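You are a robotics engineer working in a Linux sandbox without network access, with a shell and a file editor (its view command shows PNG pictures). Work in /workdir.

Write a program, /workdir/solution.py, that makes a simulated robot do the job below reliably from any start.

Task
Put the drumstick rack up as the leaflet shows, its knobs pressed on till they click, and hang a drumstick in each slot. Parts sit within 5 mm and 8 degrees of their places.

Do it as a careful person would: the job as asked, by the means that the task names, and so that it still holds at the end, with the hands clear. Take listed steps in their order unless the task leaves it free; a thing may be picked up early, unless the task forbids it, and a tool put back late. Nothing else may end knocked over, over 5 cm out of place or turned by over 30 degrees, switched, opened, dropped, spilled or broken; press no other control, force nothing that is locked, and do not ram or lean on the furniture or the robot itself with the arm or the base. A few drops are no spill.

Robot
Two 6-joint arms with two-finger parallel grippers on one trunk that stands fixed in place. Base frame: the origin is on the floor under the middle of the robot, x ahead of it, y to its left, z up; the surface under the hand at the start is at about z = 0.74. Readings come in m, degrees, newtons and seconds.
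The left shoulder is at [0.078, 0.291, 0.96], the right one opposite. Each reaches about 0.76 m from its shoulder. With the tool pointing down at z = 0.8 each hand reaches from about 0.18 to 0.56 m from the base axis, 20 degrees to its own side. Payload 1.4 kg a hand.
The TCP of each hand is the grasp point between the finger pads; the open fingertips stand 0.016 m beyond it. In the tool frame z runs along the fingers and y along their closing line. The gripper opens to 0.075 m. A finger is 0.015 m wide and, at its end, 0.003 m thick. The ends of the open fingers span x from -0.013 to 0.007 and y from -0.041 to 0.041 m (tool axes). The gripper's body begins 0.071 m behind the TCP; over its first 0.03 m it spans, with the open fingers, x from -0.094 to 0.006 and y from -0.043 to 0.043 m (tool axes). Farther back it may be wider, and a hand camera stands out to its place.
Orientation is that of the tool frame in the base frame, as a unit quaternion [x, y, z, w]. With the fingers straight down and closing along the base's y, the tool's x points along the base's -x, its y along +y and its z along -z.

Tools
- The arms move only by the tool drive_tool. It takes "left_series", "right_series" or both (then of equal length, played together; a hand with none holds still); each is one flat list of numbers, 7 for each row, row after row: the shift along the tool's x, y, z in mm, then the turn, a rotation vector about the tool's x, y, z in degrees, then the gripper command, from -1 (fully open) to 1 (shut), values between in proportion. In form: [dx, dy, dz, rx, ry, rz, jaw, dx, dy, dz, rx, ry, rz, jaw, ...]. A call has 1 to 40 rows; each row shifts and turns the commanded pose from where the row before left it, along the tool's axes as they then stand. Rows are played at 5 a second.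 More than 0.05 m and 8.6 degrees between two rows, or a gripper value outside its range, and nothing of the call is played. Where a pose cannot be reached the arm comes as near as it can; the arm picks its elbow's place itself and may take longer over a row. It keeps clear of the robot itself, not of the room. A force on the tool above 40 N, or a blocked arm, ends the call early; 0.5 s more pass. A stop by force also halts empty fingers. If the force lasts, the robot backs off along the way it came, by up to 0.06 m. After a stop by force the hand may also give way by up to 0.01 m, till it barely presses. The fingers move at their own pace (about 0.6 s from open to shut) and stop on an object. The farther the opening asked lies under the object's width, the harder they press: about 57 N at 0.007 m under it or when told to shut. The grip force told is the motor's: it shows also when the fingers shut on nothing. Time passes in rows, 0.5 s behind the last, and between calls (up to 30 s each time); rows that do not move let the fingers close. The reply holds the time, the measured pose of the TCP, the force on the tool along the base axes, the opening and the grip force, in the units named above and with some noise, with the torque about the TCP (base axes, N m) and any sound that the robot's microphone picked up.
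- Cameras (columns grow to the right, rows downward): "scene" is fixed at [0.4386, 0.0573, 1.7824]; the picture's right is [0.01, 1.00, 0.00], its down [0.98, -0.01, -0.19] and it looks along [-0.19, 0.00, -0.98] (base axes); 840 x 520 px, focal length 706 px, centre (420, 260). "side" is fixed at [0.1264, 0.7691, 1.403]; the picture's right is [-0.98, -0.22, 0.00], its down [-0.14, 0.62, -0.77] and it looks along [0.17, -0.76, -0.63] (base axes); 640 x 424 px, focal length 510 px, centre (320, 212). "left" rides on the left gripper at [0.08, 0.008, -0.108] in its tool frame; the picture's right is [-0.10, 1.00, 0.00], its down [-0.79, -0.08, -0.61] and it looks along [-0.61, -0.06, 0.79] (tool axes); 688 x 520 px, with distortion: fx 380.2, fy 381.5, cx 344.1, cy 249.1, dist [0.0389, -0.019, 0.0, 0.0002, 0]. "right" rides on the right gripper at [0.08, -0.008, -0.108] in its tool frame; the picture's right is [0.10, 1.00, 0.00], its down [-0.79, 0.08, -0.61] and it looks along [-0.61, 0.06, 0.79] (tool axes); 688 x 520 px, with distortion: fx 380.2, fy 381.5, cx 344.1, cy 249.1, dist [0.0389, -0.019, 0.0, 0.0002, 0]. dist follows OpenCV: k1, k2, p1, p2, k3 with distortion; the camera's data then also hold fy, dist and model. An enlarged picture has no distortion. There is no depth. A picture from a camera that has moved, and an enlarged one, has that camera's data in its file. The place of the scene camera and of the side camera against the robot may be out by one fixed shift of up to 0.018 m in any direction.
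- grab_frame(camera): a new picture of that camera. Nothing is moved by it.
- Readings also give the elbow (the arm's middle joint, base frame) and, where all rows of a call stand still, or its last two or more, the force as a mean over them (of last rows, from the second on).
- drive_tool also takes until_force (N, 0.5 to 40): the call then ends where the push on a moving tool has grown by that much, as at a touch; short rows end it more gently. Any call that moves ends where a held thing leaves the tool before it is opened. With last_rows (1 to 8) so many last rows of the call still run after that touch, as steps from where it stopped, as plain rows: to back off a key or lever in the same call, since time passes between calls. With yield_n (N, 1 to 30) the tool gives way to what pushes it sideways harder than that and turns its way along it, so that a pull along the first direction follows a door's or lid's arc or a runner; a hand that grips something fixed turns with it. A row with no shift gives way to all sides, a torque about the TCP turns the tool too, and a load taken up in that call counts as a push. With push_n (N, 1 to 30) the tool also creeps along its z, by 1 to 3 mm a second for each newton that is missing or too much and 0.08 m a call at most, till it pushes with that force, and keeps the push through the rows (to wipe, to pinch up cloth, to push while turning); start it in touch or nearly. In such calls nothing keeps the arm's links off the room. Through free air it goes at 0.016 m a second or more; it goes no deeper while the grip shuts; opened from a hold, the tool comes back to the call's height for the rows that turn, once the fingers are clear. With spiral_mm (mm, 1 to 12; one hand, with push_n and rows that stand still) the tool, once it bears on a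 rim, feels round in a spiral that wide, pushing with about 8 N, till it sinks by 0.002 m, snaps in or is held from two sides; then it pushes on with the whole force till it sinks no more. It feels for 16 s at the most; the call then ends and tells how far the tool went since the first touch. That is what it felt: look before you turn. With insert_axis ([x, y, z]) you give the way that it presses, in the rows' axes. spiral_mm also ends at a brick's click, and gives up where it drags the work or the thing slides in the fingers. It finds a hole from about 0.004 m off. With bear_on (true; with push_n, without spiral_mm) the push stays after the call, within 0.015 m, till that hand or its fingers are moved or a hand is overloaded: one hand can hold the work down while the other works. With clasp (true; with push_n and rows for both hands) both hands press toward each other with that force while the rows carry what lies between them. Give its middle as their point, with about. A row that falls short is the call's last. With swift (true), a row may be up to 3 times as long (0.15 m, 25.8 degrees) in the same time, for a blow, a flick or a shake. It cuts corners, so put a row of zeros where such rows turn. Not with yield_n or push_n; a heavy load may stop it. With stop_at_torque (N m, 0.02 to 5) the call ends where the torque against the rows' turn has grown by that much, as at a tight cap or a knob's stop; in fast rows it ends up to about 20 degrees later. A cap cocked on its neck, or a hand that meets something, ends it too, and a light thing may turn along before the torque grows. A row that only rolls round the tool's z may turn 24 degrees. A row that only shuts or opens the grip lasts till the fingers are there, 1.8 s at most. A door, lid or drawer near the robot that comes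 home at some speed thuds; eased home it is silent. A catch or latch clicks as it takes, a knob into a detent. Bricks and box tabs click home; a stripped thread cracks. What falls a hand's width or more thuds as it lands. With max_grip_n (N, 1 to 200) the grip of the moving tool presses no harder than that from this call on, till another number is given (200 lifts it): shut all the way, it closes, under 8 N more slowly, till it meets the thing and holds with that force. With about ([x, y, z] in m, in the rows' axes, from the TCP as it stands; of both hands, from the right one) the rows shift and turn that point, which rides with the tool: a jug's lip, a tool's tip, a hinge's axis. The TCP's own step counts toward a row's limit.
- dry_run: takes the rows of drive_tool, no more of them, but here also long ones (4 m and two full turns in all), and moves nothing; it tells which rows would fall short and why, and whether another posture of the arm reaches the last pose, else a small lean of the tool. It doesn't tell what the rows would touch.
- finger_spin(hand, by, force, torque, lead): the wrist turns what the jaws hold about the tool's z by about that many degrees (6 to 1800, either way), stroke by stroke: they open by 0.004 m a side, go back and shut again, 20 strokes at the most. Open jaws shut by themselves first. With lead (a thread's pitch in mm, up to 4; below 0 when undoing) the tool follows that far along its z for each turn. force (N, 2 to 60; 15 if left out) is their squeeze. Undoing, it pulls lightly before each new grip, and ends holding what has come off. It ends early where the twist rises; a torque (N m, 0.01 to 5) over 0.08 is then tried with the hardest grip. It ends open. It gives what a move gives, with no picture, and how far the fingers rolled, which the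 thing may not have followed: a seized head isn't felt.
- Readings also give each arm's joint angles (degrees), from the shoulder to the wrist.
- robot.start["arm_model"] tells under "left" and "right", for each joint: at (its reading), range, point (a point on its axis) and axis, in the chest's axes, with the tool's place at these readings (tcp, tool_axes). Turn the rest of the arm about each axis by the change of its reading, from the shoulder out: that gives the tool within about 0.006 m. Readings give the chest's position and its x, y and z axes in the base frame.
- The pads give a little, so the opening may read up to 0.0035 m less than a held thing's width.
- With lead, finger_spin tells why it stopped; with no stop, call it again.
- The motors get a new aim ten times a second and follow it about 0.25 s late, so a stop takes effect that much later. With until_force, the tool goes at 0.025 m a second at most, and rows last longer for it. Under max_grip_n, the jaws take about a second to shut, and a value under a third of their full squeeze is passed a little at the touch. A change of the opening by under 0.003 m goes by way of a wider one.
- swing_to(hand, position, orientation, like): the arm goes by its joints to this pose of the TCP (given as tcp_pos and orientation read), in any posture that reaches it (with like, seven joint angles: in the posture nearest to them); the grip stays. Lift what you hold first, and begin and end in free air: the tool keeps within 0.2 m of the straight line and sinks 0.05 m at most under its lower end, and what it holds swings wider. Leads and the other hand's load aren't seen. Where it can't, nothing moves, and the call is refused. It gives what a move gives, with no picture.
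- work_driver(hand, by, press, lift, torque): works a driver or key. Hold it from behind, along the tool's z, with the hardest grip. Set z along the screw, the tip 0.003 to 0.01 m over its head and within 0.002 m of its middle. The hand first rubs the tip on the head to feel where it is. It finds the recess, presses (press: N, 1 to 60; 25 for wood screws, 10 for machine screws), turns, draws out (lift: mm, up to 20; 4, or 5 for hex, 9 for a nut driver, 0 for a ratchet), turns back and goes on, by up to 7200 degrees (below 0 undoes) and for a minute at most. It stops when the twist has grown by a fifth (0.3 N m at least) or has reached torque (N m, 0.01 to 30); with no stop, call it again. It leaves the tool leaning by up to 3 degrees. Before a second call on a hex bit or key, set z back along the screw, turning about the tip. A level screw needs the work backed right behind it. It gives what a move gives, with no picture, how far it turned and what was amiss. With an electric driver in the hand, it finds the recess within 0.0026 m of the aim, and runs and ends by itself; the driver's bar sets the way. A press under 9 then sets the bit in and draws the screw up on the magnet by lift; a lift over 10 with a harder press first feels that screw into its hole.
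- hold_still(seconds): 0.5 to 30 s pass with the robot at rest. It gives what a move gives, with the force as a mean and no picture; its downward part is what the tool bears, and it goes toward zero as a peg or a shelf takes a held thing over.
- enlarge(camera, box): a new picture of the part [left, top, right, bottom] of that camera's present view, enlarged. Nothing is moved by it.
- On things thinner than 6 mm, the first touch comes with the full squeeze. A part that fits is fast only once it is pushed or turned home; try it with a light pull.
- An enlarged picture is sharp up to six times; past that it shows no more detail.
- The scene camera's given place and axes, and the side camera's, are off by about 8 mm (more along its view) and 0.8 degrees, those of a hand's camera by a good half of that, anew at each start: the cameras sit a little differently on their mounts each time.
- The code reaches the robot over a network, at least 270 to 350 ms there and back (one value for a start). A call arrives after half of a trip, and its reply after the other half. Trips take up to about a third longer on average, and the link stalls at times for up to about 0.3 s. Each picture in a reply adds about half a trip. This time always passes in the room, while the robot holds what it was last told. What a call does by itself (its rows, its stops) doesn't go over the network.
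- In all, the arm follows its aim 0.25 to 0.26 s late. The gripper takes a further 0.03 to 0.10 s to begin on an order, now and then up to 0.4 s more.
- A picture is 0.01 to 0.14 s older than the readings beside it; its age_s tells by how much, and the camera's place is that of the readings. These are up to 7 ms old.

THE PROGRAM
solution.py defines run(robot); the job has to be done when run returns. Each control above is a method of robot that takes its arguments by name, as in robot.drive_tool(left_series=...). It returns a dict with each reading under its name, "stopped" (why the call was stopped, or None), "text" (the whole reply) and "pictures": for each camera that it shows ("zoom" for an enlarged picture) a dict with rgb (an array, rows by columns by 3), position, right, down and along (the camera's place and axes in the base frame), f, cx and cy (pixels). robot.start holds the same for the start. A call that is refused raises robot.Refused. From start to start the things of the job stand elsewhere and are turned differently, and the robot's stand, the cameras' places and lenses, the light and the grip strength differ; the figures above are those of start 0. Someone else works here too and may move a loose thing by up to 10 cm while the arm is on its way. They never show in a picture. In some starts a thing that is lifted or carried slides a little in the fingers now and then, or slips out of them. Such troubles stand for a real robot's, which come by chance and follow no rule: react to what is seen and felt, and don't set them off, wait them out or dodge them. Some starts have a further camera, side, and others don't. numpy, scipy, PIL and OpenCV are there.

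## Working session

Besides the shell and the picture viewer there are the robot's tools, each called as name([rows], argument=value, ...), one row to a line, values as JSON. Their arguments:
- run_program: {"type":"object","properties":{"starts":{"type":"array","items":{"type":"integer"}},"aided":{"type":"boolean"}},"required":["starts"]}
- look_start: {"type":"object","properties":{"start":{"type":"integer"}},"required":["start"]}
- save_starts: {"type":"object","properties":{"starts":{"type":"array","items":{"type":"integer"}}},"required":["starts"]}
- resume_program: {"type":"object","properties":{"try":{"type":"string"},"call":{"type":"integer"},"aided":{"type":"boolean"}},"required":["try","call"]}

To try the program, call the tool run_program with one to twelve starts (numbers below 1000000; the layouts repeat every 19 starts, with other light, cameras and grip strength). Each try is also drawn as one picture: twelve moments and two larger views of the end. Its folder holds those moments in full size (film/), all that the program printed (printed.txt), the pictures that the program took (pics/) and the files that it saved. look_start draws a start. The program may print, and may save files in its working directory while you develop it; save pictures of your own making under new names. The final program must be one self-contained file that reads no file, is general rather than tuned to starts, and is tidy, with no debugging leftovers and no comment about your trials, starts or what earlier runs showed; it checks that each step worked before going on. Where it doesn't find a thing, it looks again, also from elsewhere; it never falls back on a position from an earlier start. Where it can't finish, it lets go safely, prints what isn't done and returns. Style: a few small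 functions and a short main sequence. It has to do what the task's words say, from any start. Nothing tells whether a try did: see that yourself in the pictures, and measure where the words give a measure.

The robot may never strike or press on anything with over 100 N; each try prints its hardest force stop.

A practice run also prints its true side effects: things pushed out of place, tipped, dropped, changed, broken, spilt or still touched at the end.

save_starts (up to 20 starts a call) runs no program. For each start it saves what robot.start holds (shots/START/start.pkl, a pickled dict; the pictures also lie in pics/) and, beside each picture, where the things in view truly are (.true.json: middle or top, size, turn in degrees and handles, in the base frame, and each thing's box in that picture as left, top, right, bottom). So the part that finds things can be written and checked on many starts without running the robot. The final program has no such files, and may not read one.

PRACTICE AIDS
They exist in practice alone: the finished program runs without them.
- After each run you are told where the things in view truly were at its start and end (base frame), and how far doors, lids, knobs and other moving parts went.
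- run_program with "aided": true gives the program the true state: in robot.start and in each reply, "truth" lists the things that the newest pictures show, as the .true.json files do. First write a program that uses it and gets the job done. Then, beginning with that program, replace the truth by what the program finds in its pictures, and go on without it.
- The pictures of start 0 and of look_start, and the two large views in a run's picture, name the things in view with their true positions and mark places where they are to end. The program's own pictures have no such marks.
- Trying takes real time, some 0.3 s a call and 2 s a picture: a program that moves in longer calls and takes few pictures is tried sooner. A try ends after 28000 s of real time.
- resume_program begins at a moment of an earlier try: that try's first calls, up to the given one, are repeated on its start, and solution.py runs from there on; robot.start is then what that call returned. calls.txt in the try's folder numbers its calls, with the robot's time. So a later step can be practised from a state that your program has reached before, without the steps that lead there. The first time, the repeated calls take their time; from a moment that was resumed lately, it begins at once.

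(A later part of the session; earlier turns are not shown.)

run_program(starts=[301,302,303,304,305,306,307,308,309,310,311,312])

```text
start 301: the program ran to its end; ended at 1014 s after 404 calls; force stops 0; side effects: none; picture: runs/030_start301/film.png
truly, at the start (base frame, m): rack post middle [0.42, -0.11, 0.77], turned -90.0 degrees; rack post middle [0.42, -0.175, 0.77], turned -90.0 degrees; slotted bar middle [0.275, 0.12, 0.766], turned -90.0 degrees; chicken drumstick middle [0.273, 0.449, 0.775], turned 3.0 degrees; chicken drumstick middle [0.324, 0.411, 0.775], turned 176.0 degrees; chicken drumstick middle [0.372, 0.449, 0.775], turned 2.0 degrees; chicken drumstick middle [0.414, 0.411, 0.775], turned -175.0 degrees; chicken drumstick middle [0.468, 0.449, 0.775], turned -2.0 degrees; post knob middle [0.389, -0.279, 0.764], turned -48.0 degrees; post knob middle [0.265, -0.193, 0.764], turned -80.0 degrees; steel chicken tray middle [0.37, 0.43, 0.761], turned -90.0 degrees; long yellow board middle [0.37, 0.14, 0.755], turned -90.0 degrees; drip pan middle [0.42, 0.12, 0.771], turned -90.0 degrees; drumstick rack leaflet middle [0.62, 0.14, 0.873], turned -90.0 degrees
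truly, at the end (base frame, m): rack post middle [0.42, 0.27, 0.838], turned -63.0 degrees; rack post middle [0.42, -0.03, 0.838], turned -79.0 degrees; slotted bar middle [0.419, 0.12, 0.902], turned -90.0 degrees; chicken drumstick middle [0.419, 0.067, 0.859], turned -89.0 degrees; chicken drumstick middle [0.42, 0.013, 0.859], turned 90.0 degrees; chicken drumstick middle [0.419, 0.12, 0.859], turned -90.0 degrees; chicken drumstick middle [0.42, 0.174, 0.859], turned 91.0 degrees; chicken drumstick middle [0.42, 0.227, 0.859], turned -89.0 degrees; post knob middle [0.42, -0.03, 0.917], turned 93.0 degrees; post knob middle [0.42, 0.27, 0.917], turned 122.0 degrees; steel chicken tray middle [0.37, 0.43, 0.761], turned -90.0 degrees; long yellow board middle [0.37, 0.14, 0.755], turned -90.0 degrees; drip pan middle [0.42, 0.12, 0.771], turned -90.0 degrees

start 302: the program ran to its end; ended at 1110 s after 419 calls; force stops 0; side effects: none; picture: runs/030_start302/film.png
truly, at the start (base frame, m): rack post middle [0.42, -0.211, 0.77], turned -90.0 degrees; rack post middle [0.42, -0.276, 0.77], turned -90.0 degrees; slotted bar middle [0.275, 0.02, 0.766], turned -90.0 degrees; chicken drumstick middle [0.273, 0.349, 0.775], turned 3.0 degrees; chicken drumstick middle [0.324, 0.311, 0.775], turned 176.0 degrees; chicken drumstick middle [0.372, 0.349, 0.775], turned 2.0 degrees; chicken drumstick middle [0.415, 0.311, 0.775], turned -175.0 degrees; chicken drumstick middle [0.468, 0.349, 0.775], turned -2.0 degrees; post knob middle [0.226, -0.165, 0.764], turned -175.0 degrees; post knob middle [0.364, -0.321, 0.764], turned -172.0 degrees; long yellow board middle [0.37, 0.04, 0.755], turned -90.0 degrees; drip pan middle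 [0.42, 0.02, 0.771], turned -90.0 degrees; steel chicken tray middle [0.37, 0.33, 0.761], turned -90.0 degrees; drumstick rack leaflet middle [0.623, 0.036, 0.873], turned -89.0 degrees
truly, at the end (base frame, m): rack post middle [0.42, -0.13, 0.838], turned -33.0 degrees; rack post middle [0.42, 0.169, 0.838], turned -71.0 degrees; slotted bar middle [0.42, 0.02, 0.902], turned -90.0 degrees; chicken drumstick middle [0.419, -0.033, 0.859], turned 90.0 degrees; chicken drumstick middle [0.418, -0.086, 0.859], turned 90.0 degrees; chicken drumstick middle [0.42, 0.019, 0.859], turned 90.0 degrees; chicken drumstick middle [0.422, 0.072, 0.859], turned 90.0 degrees; chicken drumstick middle [0.42, 0.126, 0.859], turned 90.0 degrees; post knob middle [0.42, 0.169, 0.917], turned -135.0 degrees; post knob middle [0.42, -0.131, 0.917], turned 28.0 degrees; steel chicken tray middle [0.37, 0.33, 0.761], turned -90.0 degrees
Setback: the knob is not where it should be

start 303: the program ran to its end; ended at 1065 s after 412 calls; force stops 0; side effects: none; picture: runs/030_start303/film.png
truly, at the start (base frame, m): rack post middle [0.42, -0.21, 0.77], turned -90.0 degrees; rack post middle [0.42, -0.275, 0.77], turned -90.0 degrees; slotted bar middle [0.275, 0.02, 0.766], turned -90.0 degrees; chicken drumstick middle [0.273, 0.349, 0.775], turned 3.0 degrees; chicken drumstick middle [0.324, 0.311, 0.775], turned 176.0 degrees; chicken drumstick middle [0.372, 0.349, 0.775], turned 2.0 degrees; chicken drumstick middle [0.414, 0.311, 0.775], turned -175.0 degrees; chicken drumstick middle [0.468, 0.349, 0.775], turned -2.0 degrees; post knob middle [0.312, -0.272, 0.764], turned -54.0 degrees; post knob middle [0.297, -0.345, 0.764],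 turned 150.0 degrees; steel chicken tray middle [0.37, 0.33, 0.761], turned -90.0 degrees; drip pan middle [0.42, 0.02, 0.771], turned -90.0 degrees; long yellow board middle [0.37, 0.04, 0.755], turned -90.0 degrees; drumstick rack leaflet middle [0.626, 0.011, 0.873], turned -90.0 degrees
truly, at the end (base frame, m): rack post middle [0.42, -0.13, 0.838], turned -33.0 degrees; rack post middle [0.42, 0.17, 0.838], turned -59.0 degrees; slotted bar middle [0.419, 0.02, 0.902], turned -90.0 degrees; chicken drumstick middle [0.42, -0.086, 0.859], turned 90.0 degrees; chicken drumstick middle [0.419, -0.033, 0.859], turned 90.0 degrees; chicken drumstick middle [0.421, 0.02, 0.859], turned 91.0 degrees; chicken drumstick middle [0.42, 0.073, 0.859], turned 90.0 degrees; chicken drumstick middle [0.419, 0.126, 0.859], turned 90.0 degrees; post knob middle [0.42, 0.17, 0.917], turned -55.0 degrees; post knob middle [0.42, -0.13, 0.917], turned 117.0 degrees; steel chicken tray middle [0.37, 0.33, 0.761], turned -90.0 degrees

start 304: the program ran to its end; ended at 1044 s after 421 calls; force stops 0; side effects: none; picture: runs/030_start304/film.png
truly, at the start (base frame, m): rack post middle [0.42, -0.211, 0.77], turned -90.0 degrees; rack post middle [0.42, -0.276, 0.77], turned -90.0 degrees; slotted bar middle [0.275, 0.02, 0.766], turned -90.0 degrees; chicken drumstick middle [0.273, 0.349, 0.775], turned 3.0 degrees; chicken drumstick middle [0.324, 0.311, 0.775], turned 176.0 degrees; chicken drumstick middle [0.372, 0.349, 0.775], turned 2.0 degrees; chicken drumstick middle [0.415, 0.311, 0.775], turned -175.0 degrees; chicken drumstick middle [0.468, 0.349, 0.775], turned -2.0 degrees; post knob middle [0.333, -0.11, 0.764], turned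 165.0 degrees; post knob middle [0.254, -0.278, 0.764], turned -41.0 degrees; steel chicken tray middle [0.37, 0.33, 0.761], turned -90.0 degrees; long yellow board middle [0.37, 0.04, 0.755], turned -90.0 degrees; drip pan middle [0.42, 0.02, 0.771], turned -90.0 degrees; drumstick rack leaflet middle [0.624, 0.029, 0.873], turned -91.0 degrees
truly, at the end (base frame, m): rack post middle [0.42, -0.13, 0.838], turned -34.0 degrees; rack post middle [0.42, 0.17, 0.838], turned -67.0 degrees; slotted bar middle [0.421, 0.02, 0.902], turned -90.0 degrees; chicken drumstick middle [0.42, 0.073, 0.859], turned 90.0 degrees; chicken drumstick middle [0.421, -0.086, 0.859], turned 90.0 degrees; chicken drumstick middle [0.421, -0.034, 0.859], turned 90.0 degrees; chicken drumstick middle [0.42, 0.02, 0.859], turned 90.0 degrees; chicken drumstick middle [0.42, 0.126, 0.859], turned -91.0 degrees; post knob middle [0.42, 0.17, 0.917], turned -176.0 degrees; post knob middle [0.42, -0.13, 0.917], turned 33.0 degrees; steel chicken tray middle [0.37, 0.33, 0.761], turned -90.0 degrees
Setback: something is in the hand's way

start 305: the program ran to its end; ended at 1079 s after 434 calls; force stops 0; side effects: none; picture: runs/030_start305/film.png
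truly, at the start (base frame, m): rack post middle [0.37, -0.16, 0.77], turned -90.0 degrees; rack post middle [0.37, -0.225, 0.77], turned -90.0 degrees; slotted bar middle [0.225, 0.07, 0.766], turned -90.0 degrees; chicken drumstick middle [0.223, 0.399, 0.775], turned 3.0 degrees; chicken drumstick middle [0.274, 0.361, 0.775], turned 176.0 degrees; chicken drumstick middle [0.322, 0.399, 0.775], turned 2.0 degrees; chicken drumstick middle [0.364, 0.361, 0.775], turned -175.0 degrees; chicken drumstick middle [0.418, 0.399, 0.775], turned -2.0 degrees; post knob middle [0.245, -0.303, 0.764], turned -76.0 degrees; post knob middle [0.18, -0.207, 0.764], turned -122.0 degrees; drip pan middle [0.37, 0.07, 0.771], turned -90.0 degrees; long yellow board middle [0.32, 0.09, 0.755], turned -90.0 degrees; drumstick rack leaflet middle [0.57, 0.09, 0.873], turned -90.0 degrees; steel chicken tray middle [0.32, 0.38, 0.761], turned -90.0 degrees
truly, at the end (base frame, m): rack post middle [0.37, -0.08, 0.838], turned -18.0 degrees; rack post middle [0.37, 0.22, 0.838], turned -65.0 degrees; slotted bar middle [0.369, 0.07, 0.902], turned -90.0 degrees; chicken drumstick middle [0.368, 0.017, 0.859], turned 90.0 degrees; chicken drumstick middle [0.368, -0.037, 0.859], turned 90.0 degrees; chicken drumstick middle [0.369, 0.122, 0.859], turned 89.0 degrees; chicken drumstick middle [0.37, 0.176, 0.859], turned 92.0 degrees; chicken drumstick middle [0.37, 0.067, 0.859], turned 89.0 degrees; post knob middle [0.37, 0.22, 0.917], turned -74.0 degrees; post knob middle [0.37, -0.08, 0.917], turned 20.0 degrees; steel chicken tray middle [0.32, 0.38, 0.761], turned -90.0 degrees; long yellow board middle [0.32, 0.09, 0.755], turned -90.0 degrees
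Setback: something is in the hand's way

start 306: the program ran to its end; ended at 980 s after 389 calls; force stops 0; side effects: none; picture: runs/030_start306/film.png
truly, at the start (base frame, m): rack post middle [0.42, -0.11, 0.77], turned -90.0 degrees; rack post middle [0.42, -0.175, 0.77], turned -90.0 degrees; slotted bar middle [0.275, 0.12, 0.766], turned -90.0 degrees; chicken drumstick middle [0.273, 0.449, 0.775], turned 3.0 degrees; chicken drumstick middle [0.324, 0.411, 0.775], turned 176.0 degrees; chicken drumstick middle [0.372, 0.449, 0.775], turned 2.0 degrees; chicken drumstick middle [0.414, 0.411, 0.775], turned -175.0 degrees; chicken drumstick middle [0.468, 0.449, 0.775], turned -2.0 degrees; post knob middle [0.239, -0.223, 0.764], turned -97.0 degrees; post knob middle [0.224, -0.123, 0.764], turned -103.0 degrees; long yellow board middle [0.37, 0.14, 0.755], turned -90.0 degrees; drip pan middle [0.42, 0.12, 0.771], turned -90.0 degrees; steel chicken tray middle [0.37, 0.43, 0.761], turned -90.0 degrees; drumstick rack leaflet middle [0.62, 0.14, 0.873], turned -90.0 degrees
truly, at the end (base frame, m): rack post middle [0.42, -0.03, 0.838], turned -80.0 degrees; rack post middle [0.42, 0.27, 0.838], turned -40.0 degrees; slotted bar middle [0.421, 0.12, 0.902], turned -90.0 degrees; chicken drumstick middle [0.422, 0.014, 0.859], turned -89.0 degrees; chicken drumstick middle [0.42, 0.067, 0.859], turned 90.0 degrees; chicken drumstick middle [0.421, 0.118, 0.859], turned 89.0 degrees; chicken drumstick middle [0.42, 0.173, 0.859], turned 90.0 degrees; chicken drumstick middle [0.421, 0.225, 0.859], turned -90.0 degrees; post knob middle [0.42, -0.03, 0.917], turned -178.0 degrees; post knob middle [0.42, 0.27,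 0.917], turned 107.0 degrees; steel chicken tray middle [0.37, 0.43, 0.761], turned -90.0 degrees; long yellow board middle [0.37, 0.14, 0.755], turned -90.0 degrees; drip pan middle [0.42, 0.12, 0.771], turned -90.0 degrees

start 307: the program ran to its end; ended at 1176 s after 443 calls; force stops 0; side effects: none; picture: runs/030_start307/film.png
truly, at the start (base frame, m): rack post middle [0.42, -0.21, 0.77], turned -90.0 degrees; rack post middle [0.42, -0.275, 0.77], turned -90.0 degrees; slotted bar middle [0.275, 0.02, 0.766], turned -90.0 degrees; chicken drumstick middle [0.273, 0.349, 0.775], turned 3.0 degrees; chicken drumstick middle [0.324, 0.311, 0.775], turned 176.0 degrees; chicken drumstick middle [0.372, 0.349, 0.775], turned 2.0 degrees; chicken drumstick middle [0.414, 0.311, 0.775], turned -175.0 degrees; chicken drumstick middle [0.468, 0.349, 0.775], turned -2.0 degrees; post knob middle [0.293, -0.242, 0.764], turned -153.0 degrees; post knob middle [0.479, -0.341, 0.764], turned 128.0 degrees; long yellow board middle [0.37, 0.04, 0.755], turned -90.0 degrees; drip pan middle [0.42, 0.02, 0.771], turned -90.0 degrees; steel chicken tray middle [0.37, 0.33, 0.761], turned -90.0 degrees; drumstick rack leaflet middle [0.62, 0.04, 0.873], turned -90.0 degrees
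truly, at the end (base frame, m): rack post middle [0.42, 0.171, 0.838], turned -70.0 degrees; rack post middle [0.421, -0.129, 0.838], turned -78.0 degrees; slotted bar middle [0.421, 0.022, 0.902], turned -90.0 degrees; chicken drumstick middle [0.421, -0.032, 0.859], turned 90.0 degrees; chicken drumstick middle [0.422, -0.085, 0.859], turned 90.0 degrees; chicken drumstick middle [0.422, 0.021, 0.859], turned 90.0 degrees; chicken drumstick middle [0.422, 0.074, 0.859], turned 91.0 degrees; chicken drumstick middle [0.421, 0.127, 0.859], turned 91.0 degrees; post knob middle [0.421, 0.172, 0.917], turned -155.0 degrees; post knob middle [0.421, -0.128, 0.917], turned -161.0 degrees; steel chicken tray middle [0.37, 0.33, 0.761], turned -90.0 degrees
Setback: the post slipped out of the fingers
Setback: the post slipped out of the fingers

start 308: the program ran to its end; ended at 1107 s after 416 calls; force stops 0; side effects: none; picture: runs/030_start308/film.png
truly, at the start (base frame, m): rack post middle [0.42, -0.211, 0.77], turned -90.0 degrees; rack post middle [0.42, -0.276, 0.77], turned -90.0 degrees; slotted bar middle [0.275, 0.02, 0.766], turned -90.0 degrees; chicken drumstick middle [0.273, 0.349, 0.775], turned 3.0 degrees; chicken drumstick middle [0.324, 0.311, 0.775], turned 176.0 degrees; chicken drumstick middle [0.372, 0.349, 0.775], turned 2.0 degrees; chicken drumstick middle [0.415, 0.311, 0.775], turned -175.0 degrees; chicken drumstick middle [0.468, 0.349, 0.775], turned -2.0 degrees; post knob middle [0.438, -0.309, 0.764], turned 13.0 degrees; post knob middle [0.244, -0.337, 0.764], turned -24.0 degrees; drip pan middle [0.42, 0.02, 0.771], turned -90.0 degrees; long yellow board middle [0.37, 0.04, 0.755], turned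 -90.0 degrees; steel chicken tray middle [0.37, 0.33, 0.761], turned -90.0 degrees; drumstick rack leaflet middle [0.625, 0.025, 0.873], turned -89.0 degrees
truly, at the end (base frame, m): rack post middle [0.42, -0.13, 0.838], turned -33.0 degrees; rack post middle [0.42, 0.17, 0.838], turned -64.0 degrees; slotted bar middle [0.42, 0.02, 0.902], turned -90.0 degrees; chicken drumstick middle [0.418, -0.034, 0.859], turned 90.0 degrees; chicken drumstick middle [0.417, -0.086, 0.859], turned 90.0 degrees; chicken drumstick middle [0.42, 0.019, 0.859], turned 91.0 degrees; chicken drumstick middle [0.419, 0.072, 0.859], turned 90.0 degrees; chicken drumstick middle [0.421, 0.125, 0.859], turned 90.0 degrees; post knob middle [0.42, 0.17, 0.917], turned 91.0 degrees; post knob middle [0.42, -0.129, 0.917], turned 157.0 degrees; steel chicken tray middle [0.37, 0.33, 0.761], turned -90.0 degrees
Setback: something is in the hand's way

start 309: the program ran to its end; ended at 1058 s after 414 calls; force stops 0; side effects: none; picture: runs/030_start309/film.png
truly, at the start (base frame, m): rack post middle [0.42, -0.211, 0.77], turned -90.0 degrees; rack post middle [0.42, -0.276, 0.77], turned -90.0 degrees; slotted bar middle [0.275, 0.02, 0.766], turned -90.0 degrees; chicken drumstick middle [0.273, 0.349, 0.775], turned 3.0 degrees; chicken drumstick middle [0.324, 0.311, 0.775], turned 176.0 degrees; chicken drumstick middle [0.372, 0.349, 0.775], turned 2.0 degrees; chicken drumstick middle [0.415, 0.311, 0.775], turned -175.0 degrees; chicken drumstick middle [0.468, 0.349, 0.775], turned -2.0 degrees; post knob middle [0.26, -0.176, 0.764], turned 31.0 degrees; post knob middle [0.276, -0.314, 0.764], turned 166.0 degrees; steel chicken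 tray middle [0.37, 0.33, 0.761], turned -90.0 degrees; drip pan middle [0.42, 0.02, 0.771], turned -90.0 degrees; long yellow board middle [0.37, 0.04, 0.755], turned -90.0 degrees; drumstick rack leaflet middle [0.625, 0.012, 0.873], turned -91.0 degrees
truly, at the end (base frame, m): rack post middle [0.42, -0.13, 0.838], turned -23.0 degrees; rack post middle [0.42, 0.17, 0.838], turned -40.0 degrees; slotted bar middle [0.42, 0.02, 0.902], turned -90.0 degrees; chicken drumstick middle [0.42, -0.033, 0.859], turned 90.0 degrees; chicken drumstick middle [0.419, -0.086, 0.859], turned 91.0 degrees; chicken drumstick middle [0.42, 0.018, 0.859], turned 90.0 degrees; chicken drumstick middle [0.418, 0.072, 0.859], turned 91.0 degrees; chicken drumstick middle [0.418, 0.125, 0.859], turned -89.0 degrees; post knob middle [0.42, 0.169, 0.917], turned 97.0 degrees; post knob middle [0.42, -0.131, 0.917], turned -114.0 degrees; steel chicken tray middle [0.37, 0.33, 0.761], turned -90.0 degrees

start 310: the program ran to its end; ended at 1062 s after 416 calls; force stops 0; side effects: none; picture: runs/030_start310/film.png
truly, at the start (base frame, m): rack post middle [0.37, -0.16, 0.77], turned -90.0 degrees; rack post middle [0.37, -0.225, 0.77], turned -90.0 degrees; slotted bar middle [0.225, 0.07, 0.766], turned -90.0 degrees; chicken drumstick middle [0.223, 0.399, 0.775], turned 3.0 degrees; chicken drumstick middle [0.274, 0.361, 0.775], turned 176.0 degrees; chicken drumstick middle [0.322, 0.399, 0.775], turned 2.0 degrees; chicken drumstick middle [0.364, 0.361, 0.775], turned -175.0 degrees; chicken drumstick middle [0.418, 0.399, 0.775], turned -2.0 degrees; post knob middle [0.43, -0.291, 0.764], turned 46.0 degrees; post knob middle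 [0.371, -0.306, 0.764], turned -175.0 degrees; long yellow board middle [0.32, 0.09, 0.755], turned -90.0 degrees; drip pan middle [0.37, 0.07, 0.771], turned -90.0 degrees; drumstick rack leaflet middle [0.57, 0.09, 0.873], turned -90.0 degrees; steel chicken tray middle [0.32, 0.38, 0.761], turned -90.0 degrees
truly, at the end (base frame, m): rack post middle [0.37, 0.22, 0.838], turned -41.0 degrees; rack post middle [0.37, -0.08, 0.838], turned -83.0 degrees; slotted bar middle [0.37, 0.071, 0.902], turned -90.0 degrees; chicken drumstick middle [0.371, 0.177, 0.859], turned 90.0 degrees; chicken drumstick middle [0.37, -0.035, 0.859], turned 91.0 degrees; chicken drumstick middle [0.37, 0.017, 0.859], turned 90.0 degrees; chicken drumstick middle [0.372, 0.07, 0.859], turned 90.0 degrees; chicken drumstick middle [0.37, 0.123, 0.859], turned 90.0 degrees; post knob middle [0.37, 0.22, 0.917], turned 48.0 degrees; post knob middle [0.37, -0.08, 0.917], turned 5.0 degrees; steel chicken tray middle [0.32, 0.38, 0.761], turned -90.0 degrees; long yellow board middle [0.32, 0.09, 0.755], turned -90.0 degrees

start 311: the program ran to its end; ended at 1288 s after 449 calls; force stops 0; side effects: none; picture: runs/030_start311/film.png
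truly, at the start (base frame, m): rack post middle [0.42, -0.111, 0.77], turned -90.0 degrees; rack post middle [0.42, -0.176, 0.77], turned -90.0 degrees; slotted bar middle [0.275, 0.12, 0.766], turned -90.0 degrees; chicken drumstick middle [0.273, 0.449, 0.775], turned 3.0 degrees; chicken drumstick middle [0.324, 0.411, 0.775], turned 176.0 degrees; chicken drumstick middle [0.372, 0.449, 0.775], turned 2.0 degrees; chicken drumstick middle [0.415, 0.411, 0.775], turned -175.0 degrees; chicken drumstick middle [0.468, 0.449, 0.775], turned -2.0 degrees; post knob middle [0.331, -0.236, 0.764], turned -171.0 degrees; post knob middle [0.265, -0.238, 0.764], turned -52.0 degrees; long yellow board middle [0.37, 0.14, 0.755], turned -90.0 degrees; drip pan middle [0.42, 0.12, 0.771], turned -90.0 degrees; steel chicken tray middle [0.37, 0.43, 0.761], turned -90.0 degrees; drumstick rack leaflet middle [0.62, 0.14, 0.873], turned -90.0 degrees
truly, at the end (base frame, m): rack post middle [0.42, -0.03, 0.838], turned -78.0 degrees; rack post middle [0.42, 0.27, 0.838], turned -18.0 degrees; slotted bar middle [0.42, 0.12, 0.902], turned -90.0 degrees; chicken drumstick middle [0.42, 0.066, 0.859], turned -89.0 degrees; chicken drumstick middle [0.42, 0.013, 0.859], turned 90.0 degrees; chicken drumstick middle [0.419, 0.12, 0.859], turned -91.0 degrees; chicken drumstick middle [0.42, 0.173, 0.859], turned 91.0 degrees; chicken drumstick middle [0.419, 0.225, 0.859], turned 90.0 degrees; post knob middle [0.421, 0.27, 0.917], turned -172.0 degrees; post knob middle [0.42, -0.03, 0.917], turned -150.0 degrees; steel chicken tray middle [0.37, 0.43, 0.761], turned -90.0 degrees; long yellow board middle [0.37, 0.14, 0.755], turned -90.0 degrees; drip pan middle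 [0.42, 0.12, 0.771], turned -90.0 degrees
Setback: the post slipped out of the fingers
Setback: no post can be reached
Setback: no post can be reached
Setback: no post can be reached

start 312: the program ran to its end; ended at 1044 s after 400 calls; force stops 0; side effects: none; picture: runs/030_start312/film.png
truly, at the start (base frame, m): rack post middle [0.37, -0.16, 0.77], turned -90.0 degrees; rack post middle [0.37, -0.225, 0.77], turned -90.0 degrees; slotted bar middle [0.225, 0.07, 0.766], turned -90.0 degrees; chicken drumstick middle [0.223, 0.399, 0.775], turned 3.0 degrees; chicken drumstick middle [0.274, 0.361, 0.775], turned 176.0 degrees; chicken drumstick middle [0.322, 0.399, 0.775], turned 2.0 degrees; chicken drumstick middle [0.364, 0.361, 0.775], turned -175.0 degrees; chicken drumstick middle [0.418, 0.399, 0.775], turned -2.0 degrees; post knob middle [0.21, -0.317, 0.764], turned -146.0 degrees; post knob middle [0.282, 0.029, 0.764], turned 8.0 degrees; drip pan middle [0.37, 0.07, 0.771], turned -90.0 degrees; long yellow board middle [0.32, 0.09, 0.755], turned -90.0 degrees; steel chicken tray middle [0.32, 0.38, 0.761], turned -90.0 degrees; drumstick rack leaflet middle [0.578, 0.048, 0.873], turned -91.0 degrees
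truly, at the end (base frame, m): rack post middle [0.37, -0.08, 0.838], turned -17.0 degrees; rack post middle [0.37, 0.22, 0.838], turned -60.0 degrees; slotted bar middle [0.37, 0.07, 0.902], turned -90.0 degrees; chicken drumstick middle [0.37, 0.016, 0.859], turned 90.0 degrees; chicken drumstick middle [0.37, -0.037, 0.859], turned 90.0 degrees; chicken drumstick middle [0.369, 0.069, 0.859], turned 89.0 degrees; chicken drumstick middle [0.37, 0.123, 0.859], turned 90.0 degrees; chicken drumstick middle [0.371, 0.177, 0.859], turned 92.0 degrees; post knob middle [0.37, -0.08, 0.917], turned 63.0 degrees; post knob middle [0.37, 0.219, 0.917], turned -152.0 degrees; steel chicken tray middle [0.32, 0.38, 0.761], turned -90.0 degrees; long yellow board middle [0.32, 0.09, 0.755], turned -90.0 degrees
```

View /workdir/runs/030_start311/film.png

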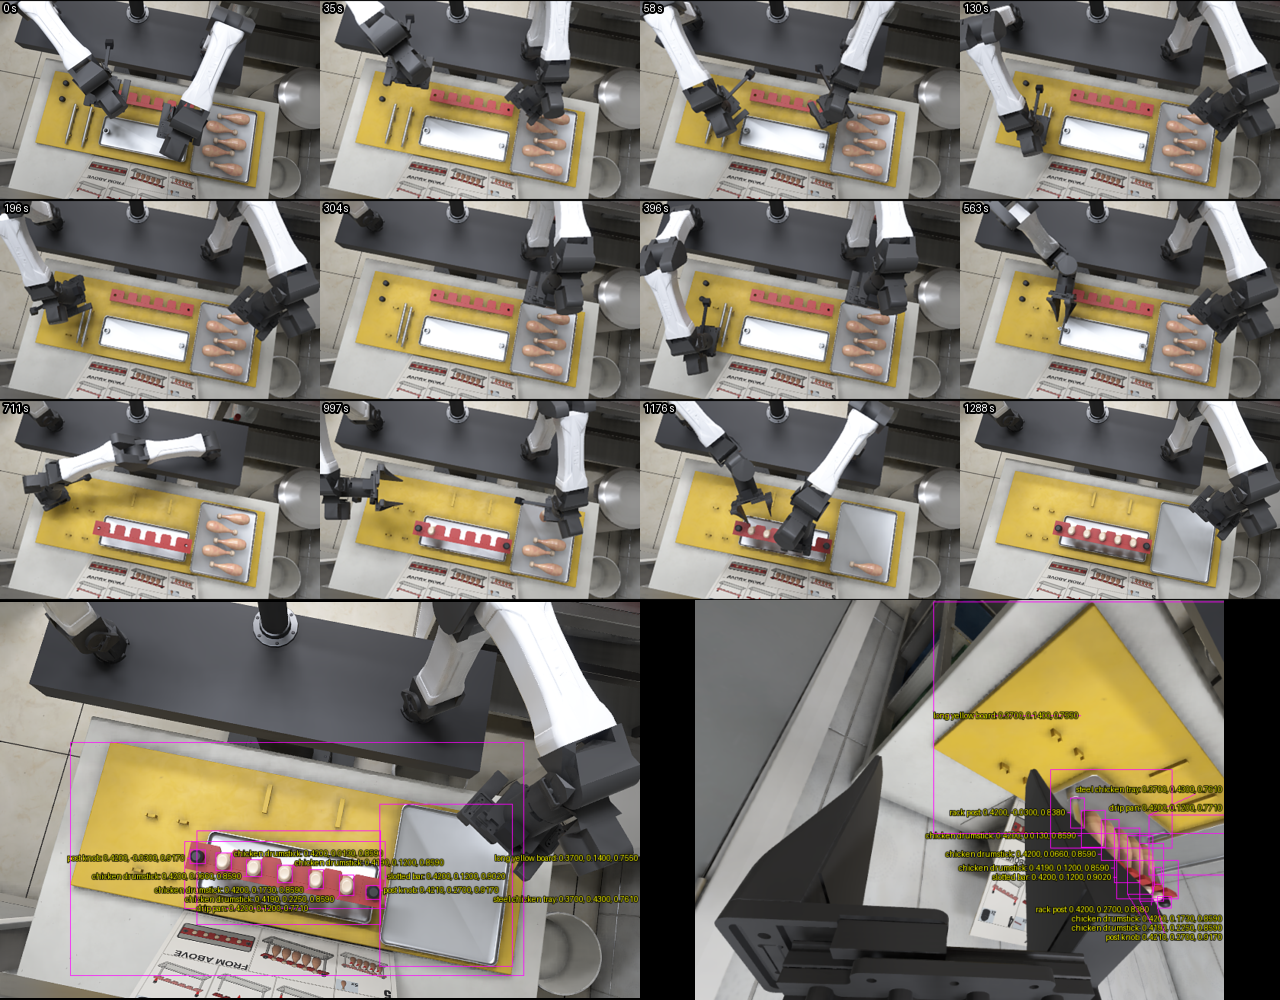

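View /workdir/runs/030_start307/film.png

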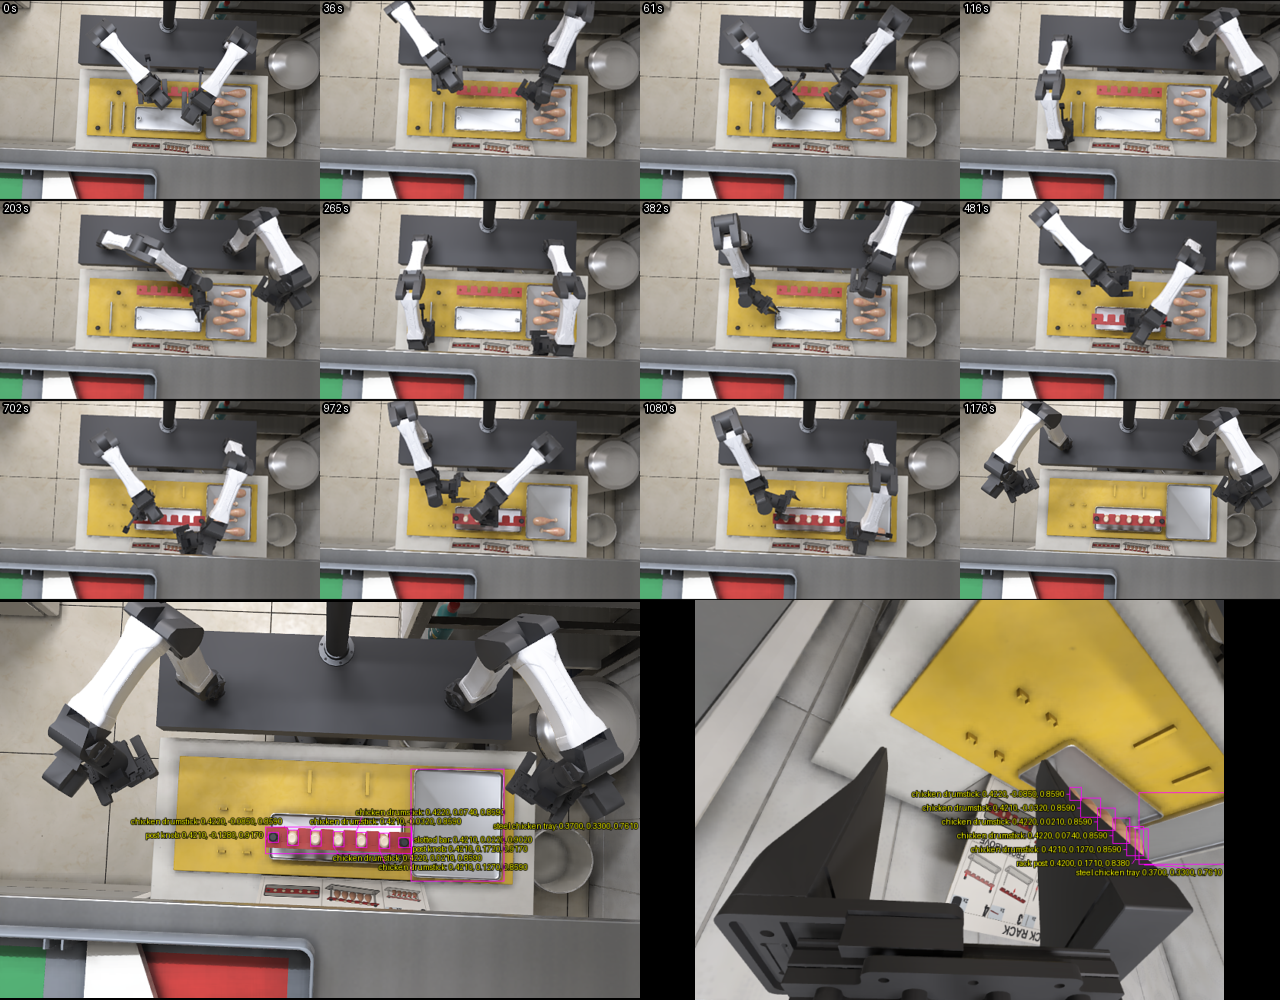

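```bash
cd /workdir && cmp solution.py runs/030_start311/solution.py && echo same file; grep -l "Not done" runs/030_*/printed.txt; cat runs/030_*/printed.txt | sort | uniq -c; grep -nE "\blog\(|open\(|pickle|truth\"" solution.py
```

```text
same file
      3 Setback: no post can be reached
      3 Setback: something is in the hand's way
      1 Setback: the knob is not where it should be
      3 Setback: the post slipped out of the fingers
```

```bash
cd /workdir && cmp solution.py runs/030_start312/solution.py && python -m py_compile solution.py && echo "final file unchanged, compiles"
```

```text
final file unchanged, compiles
```

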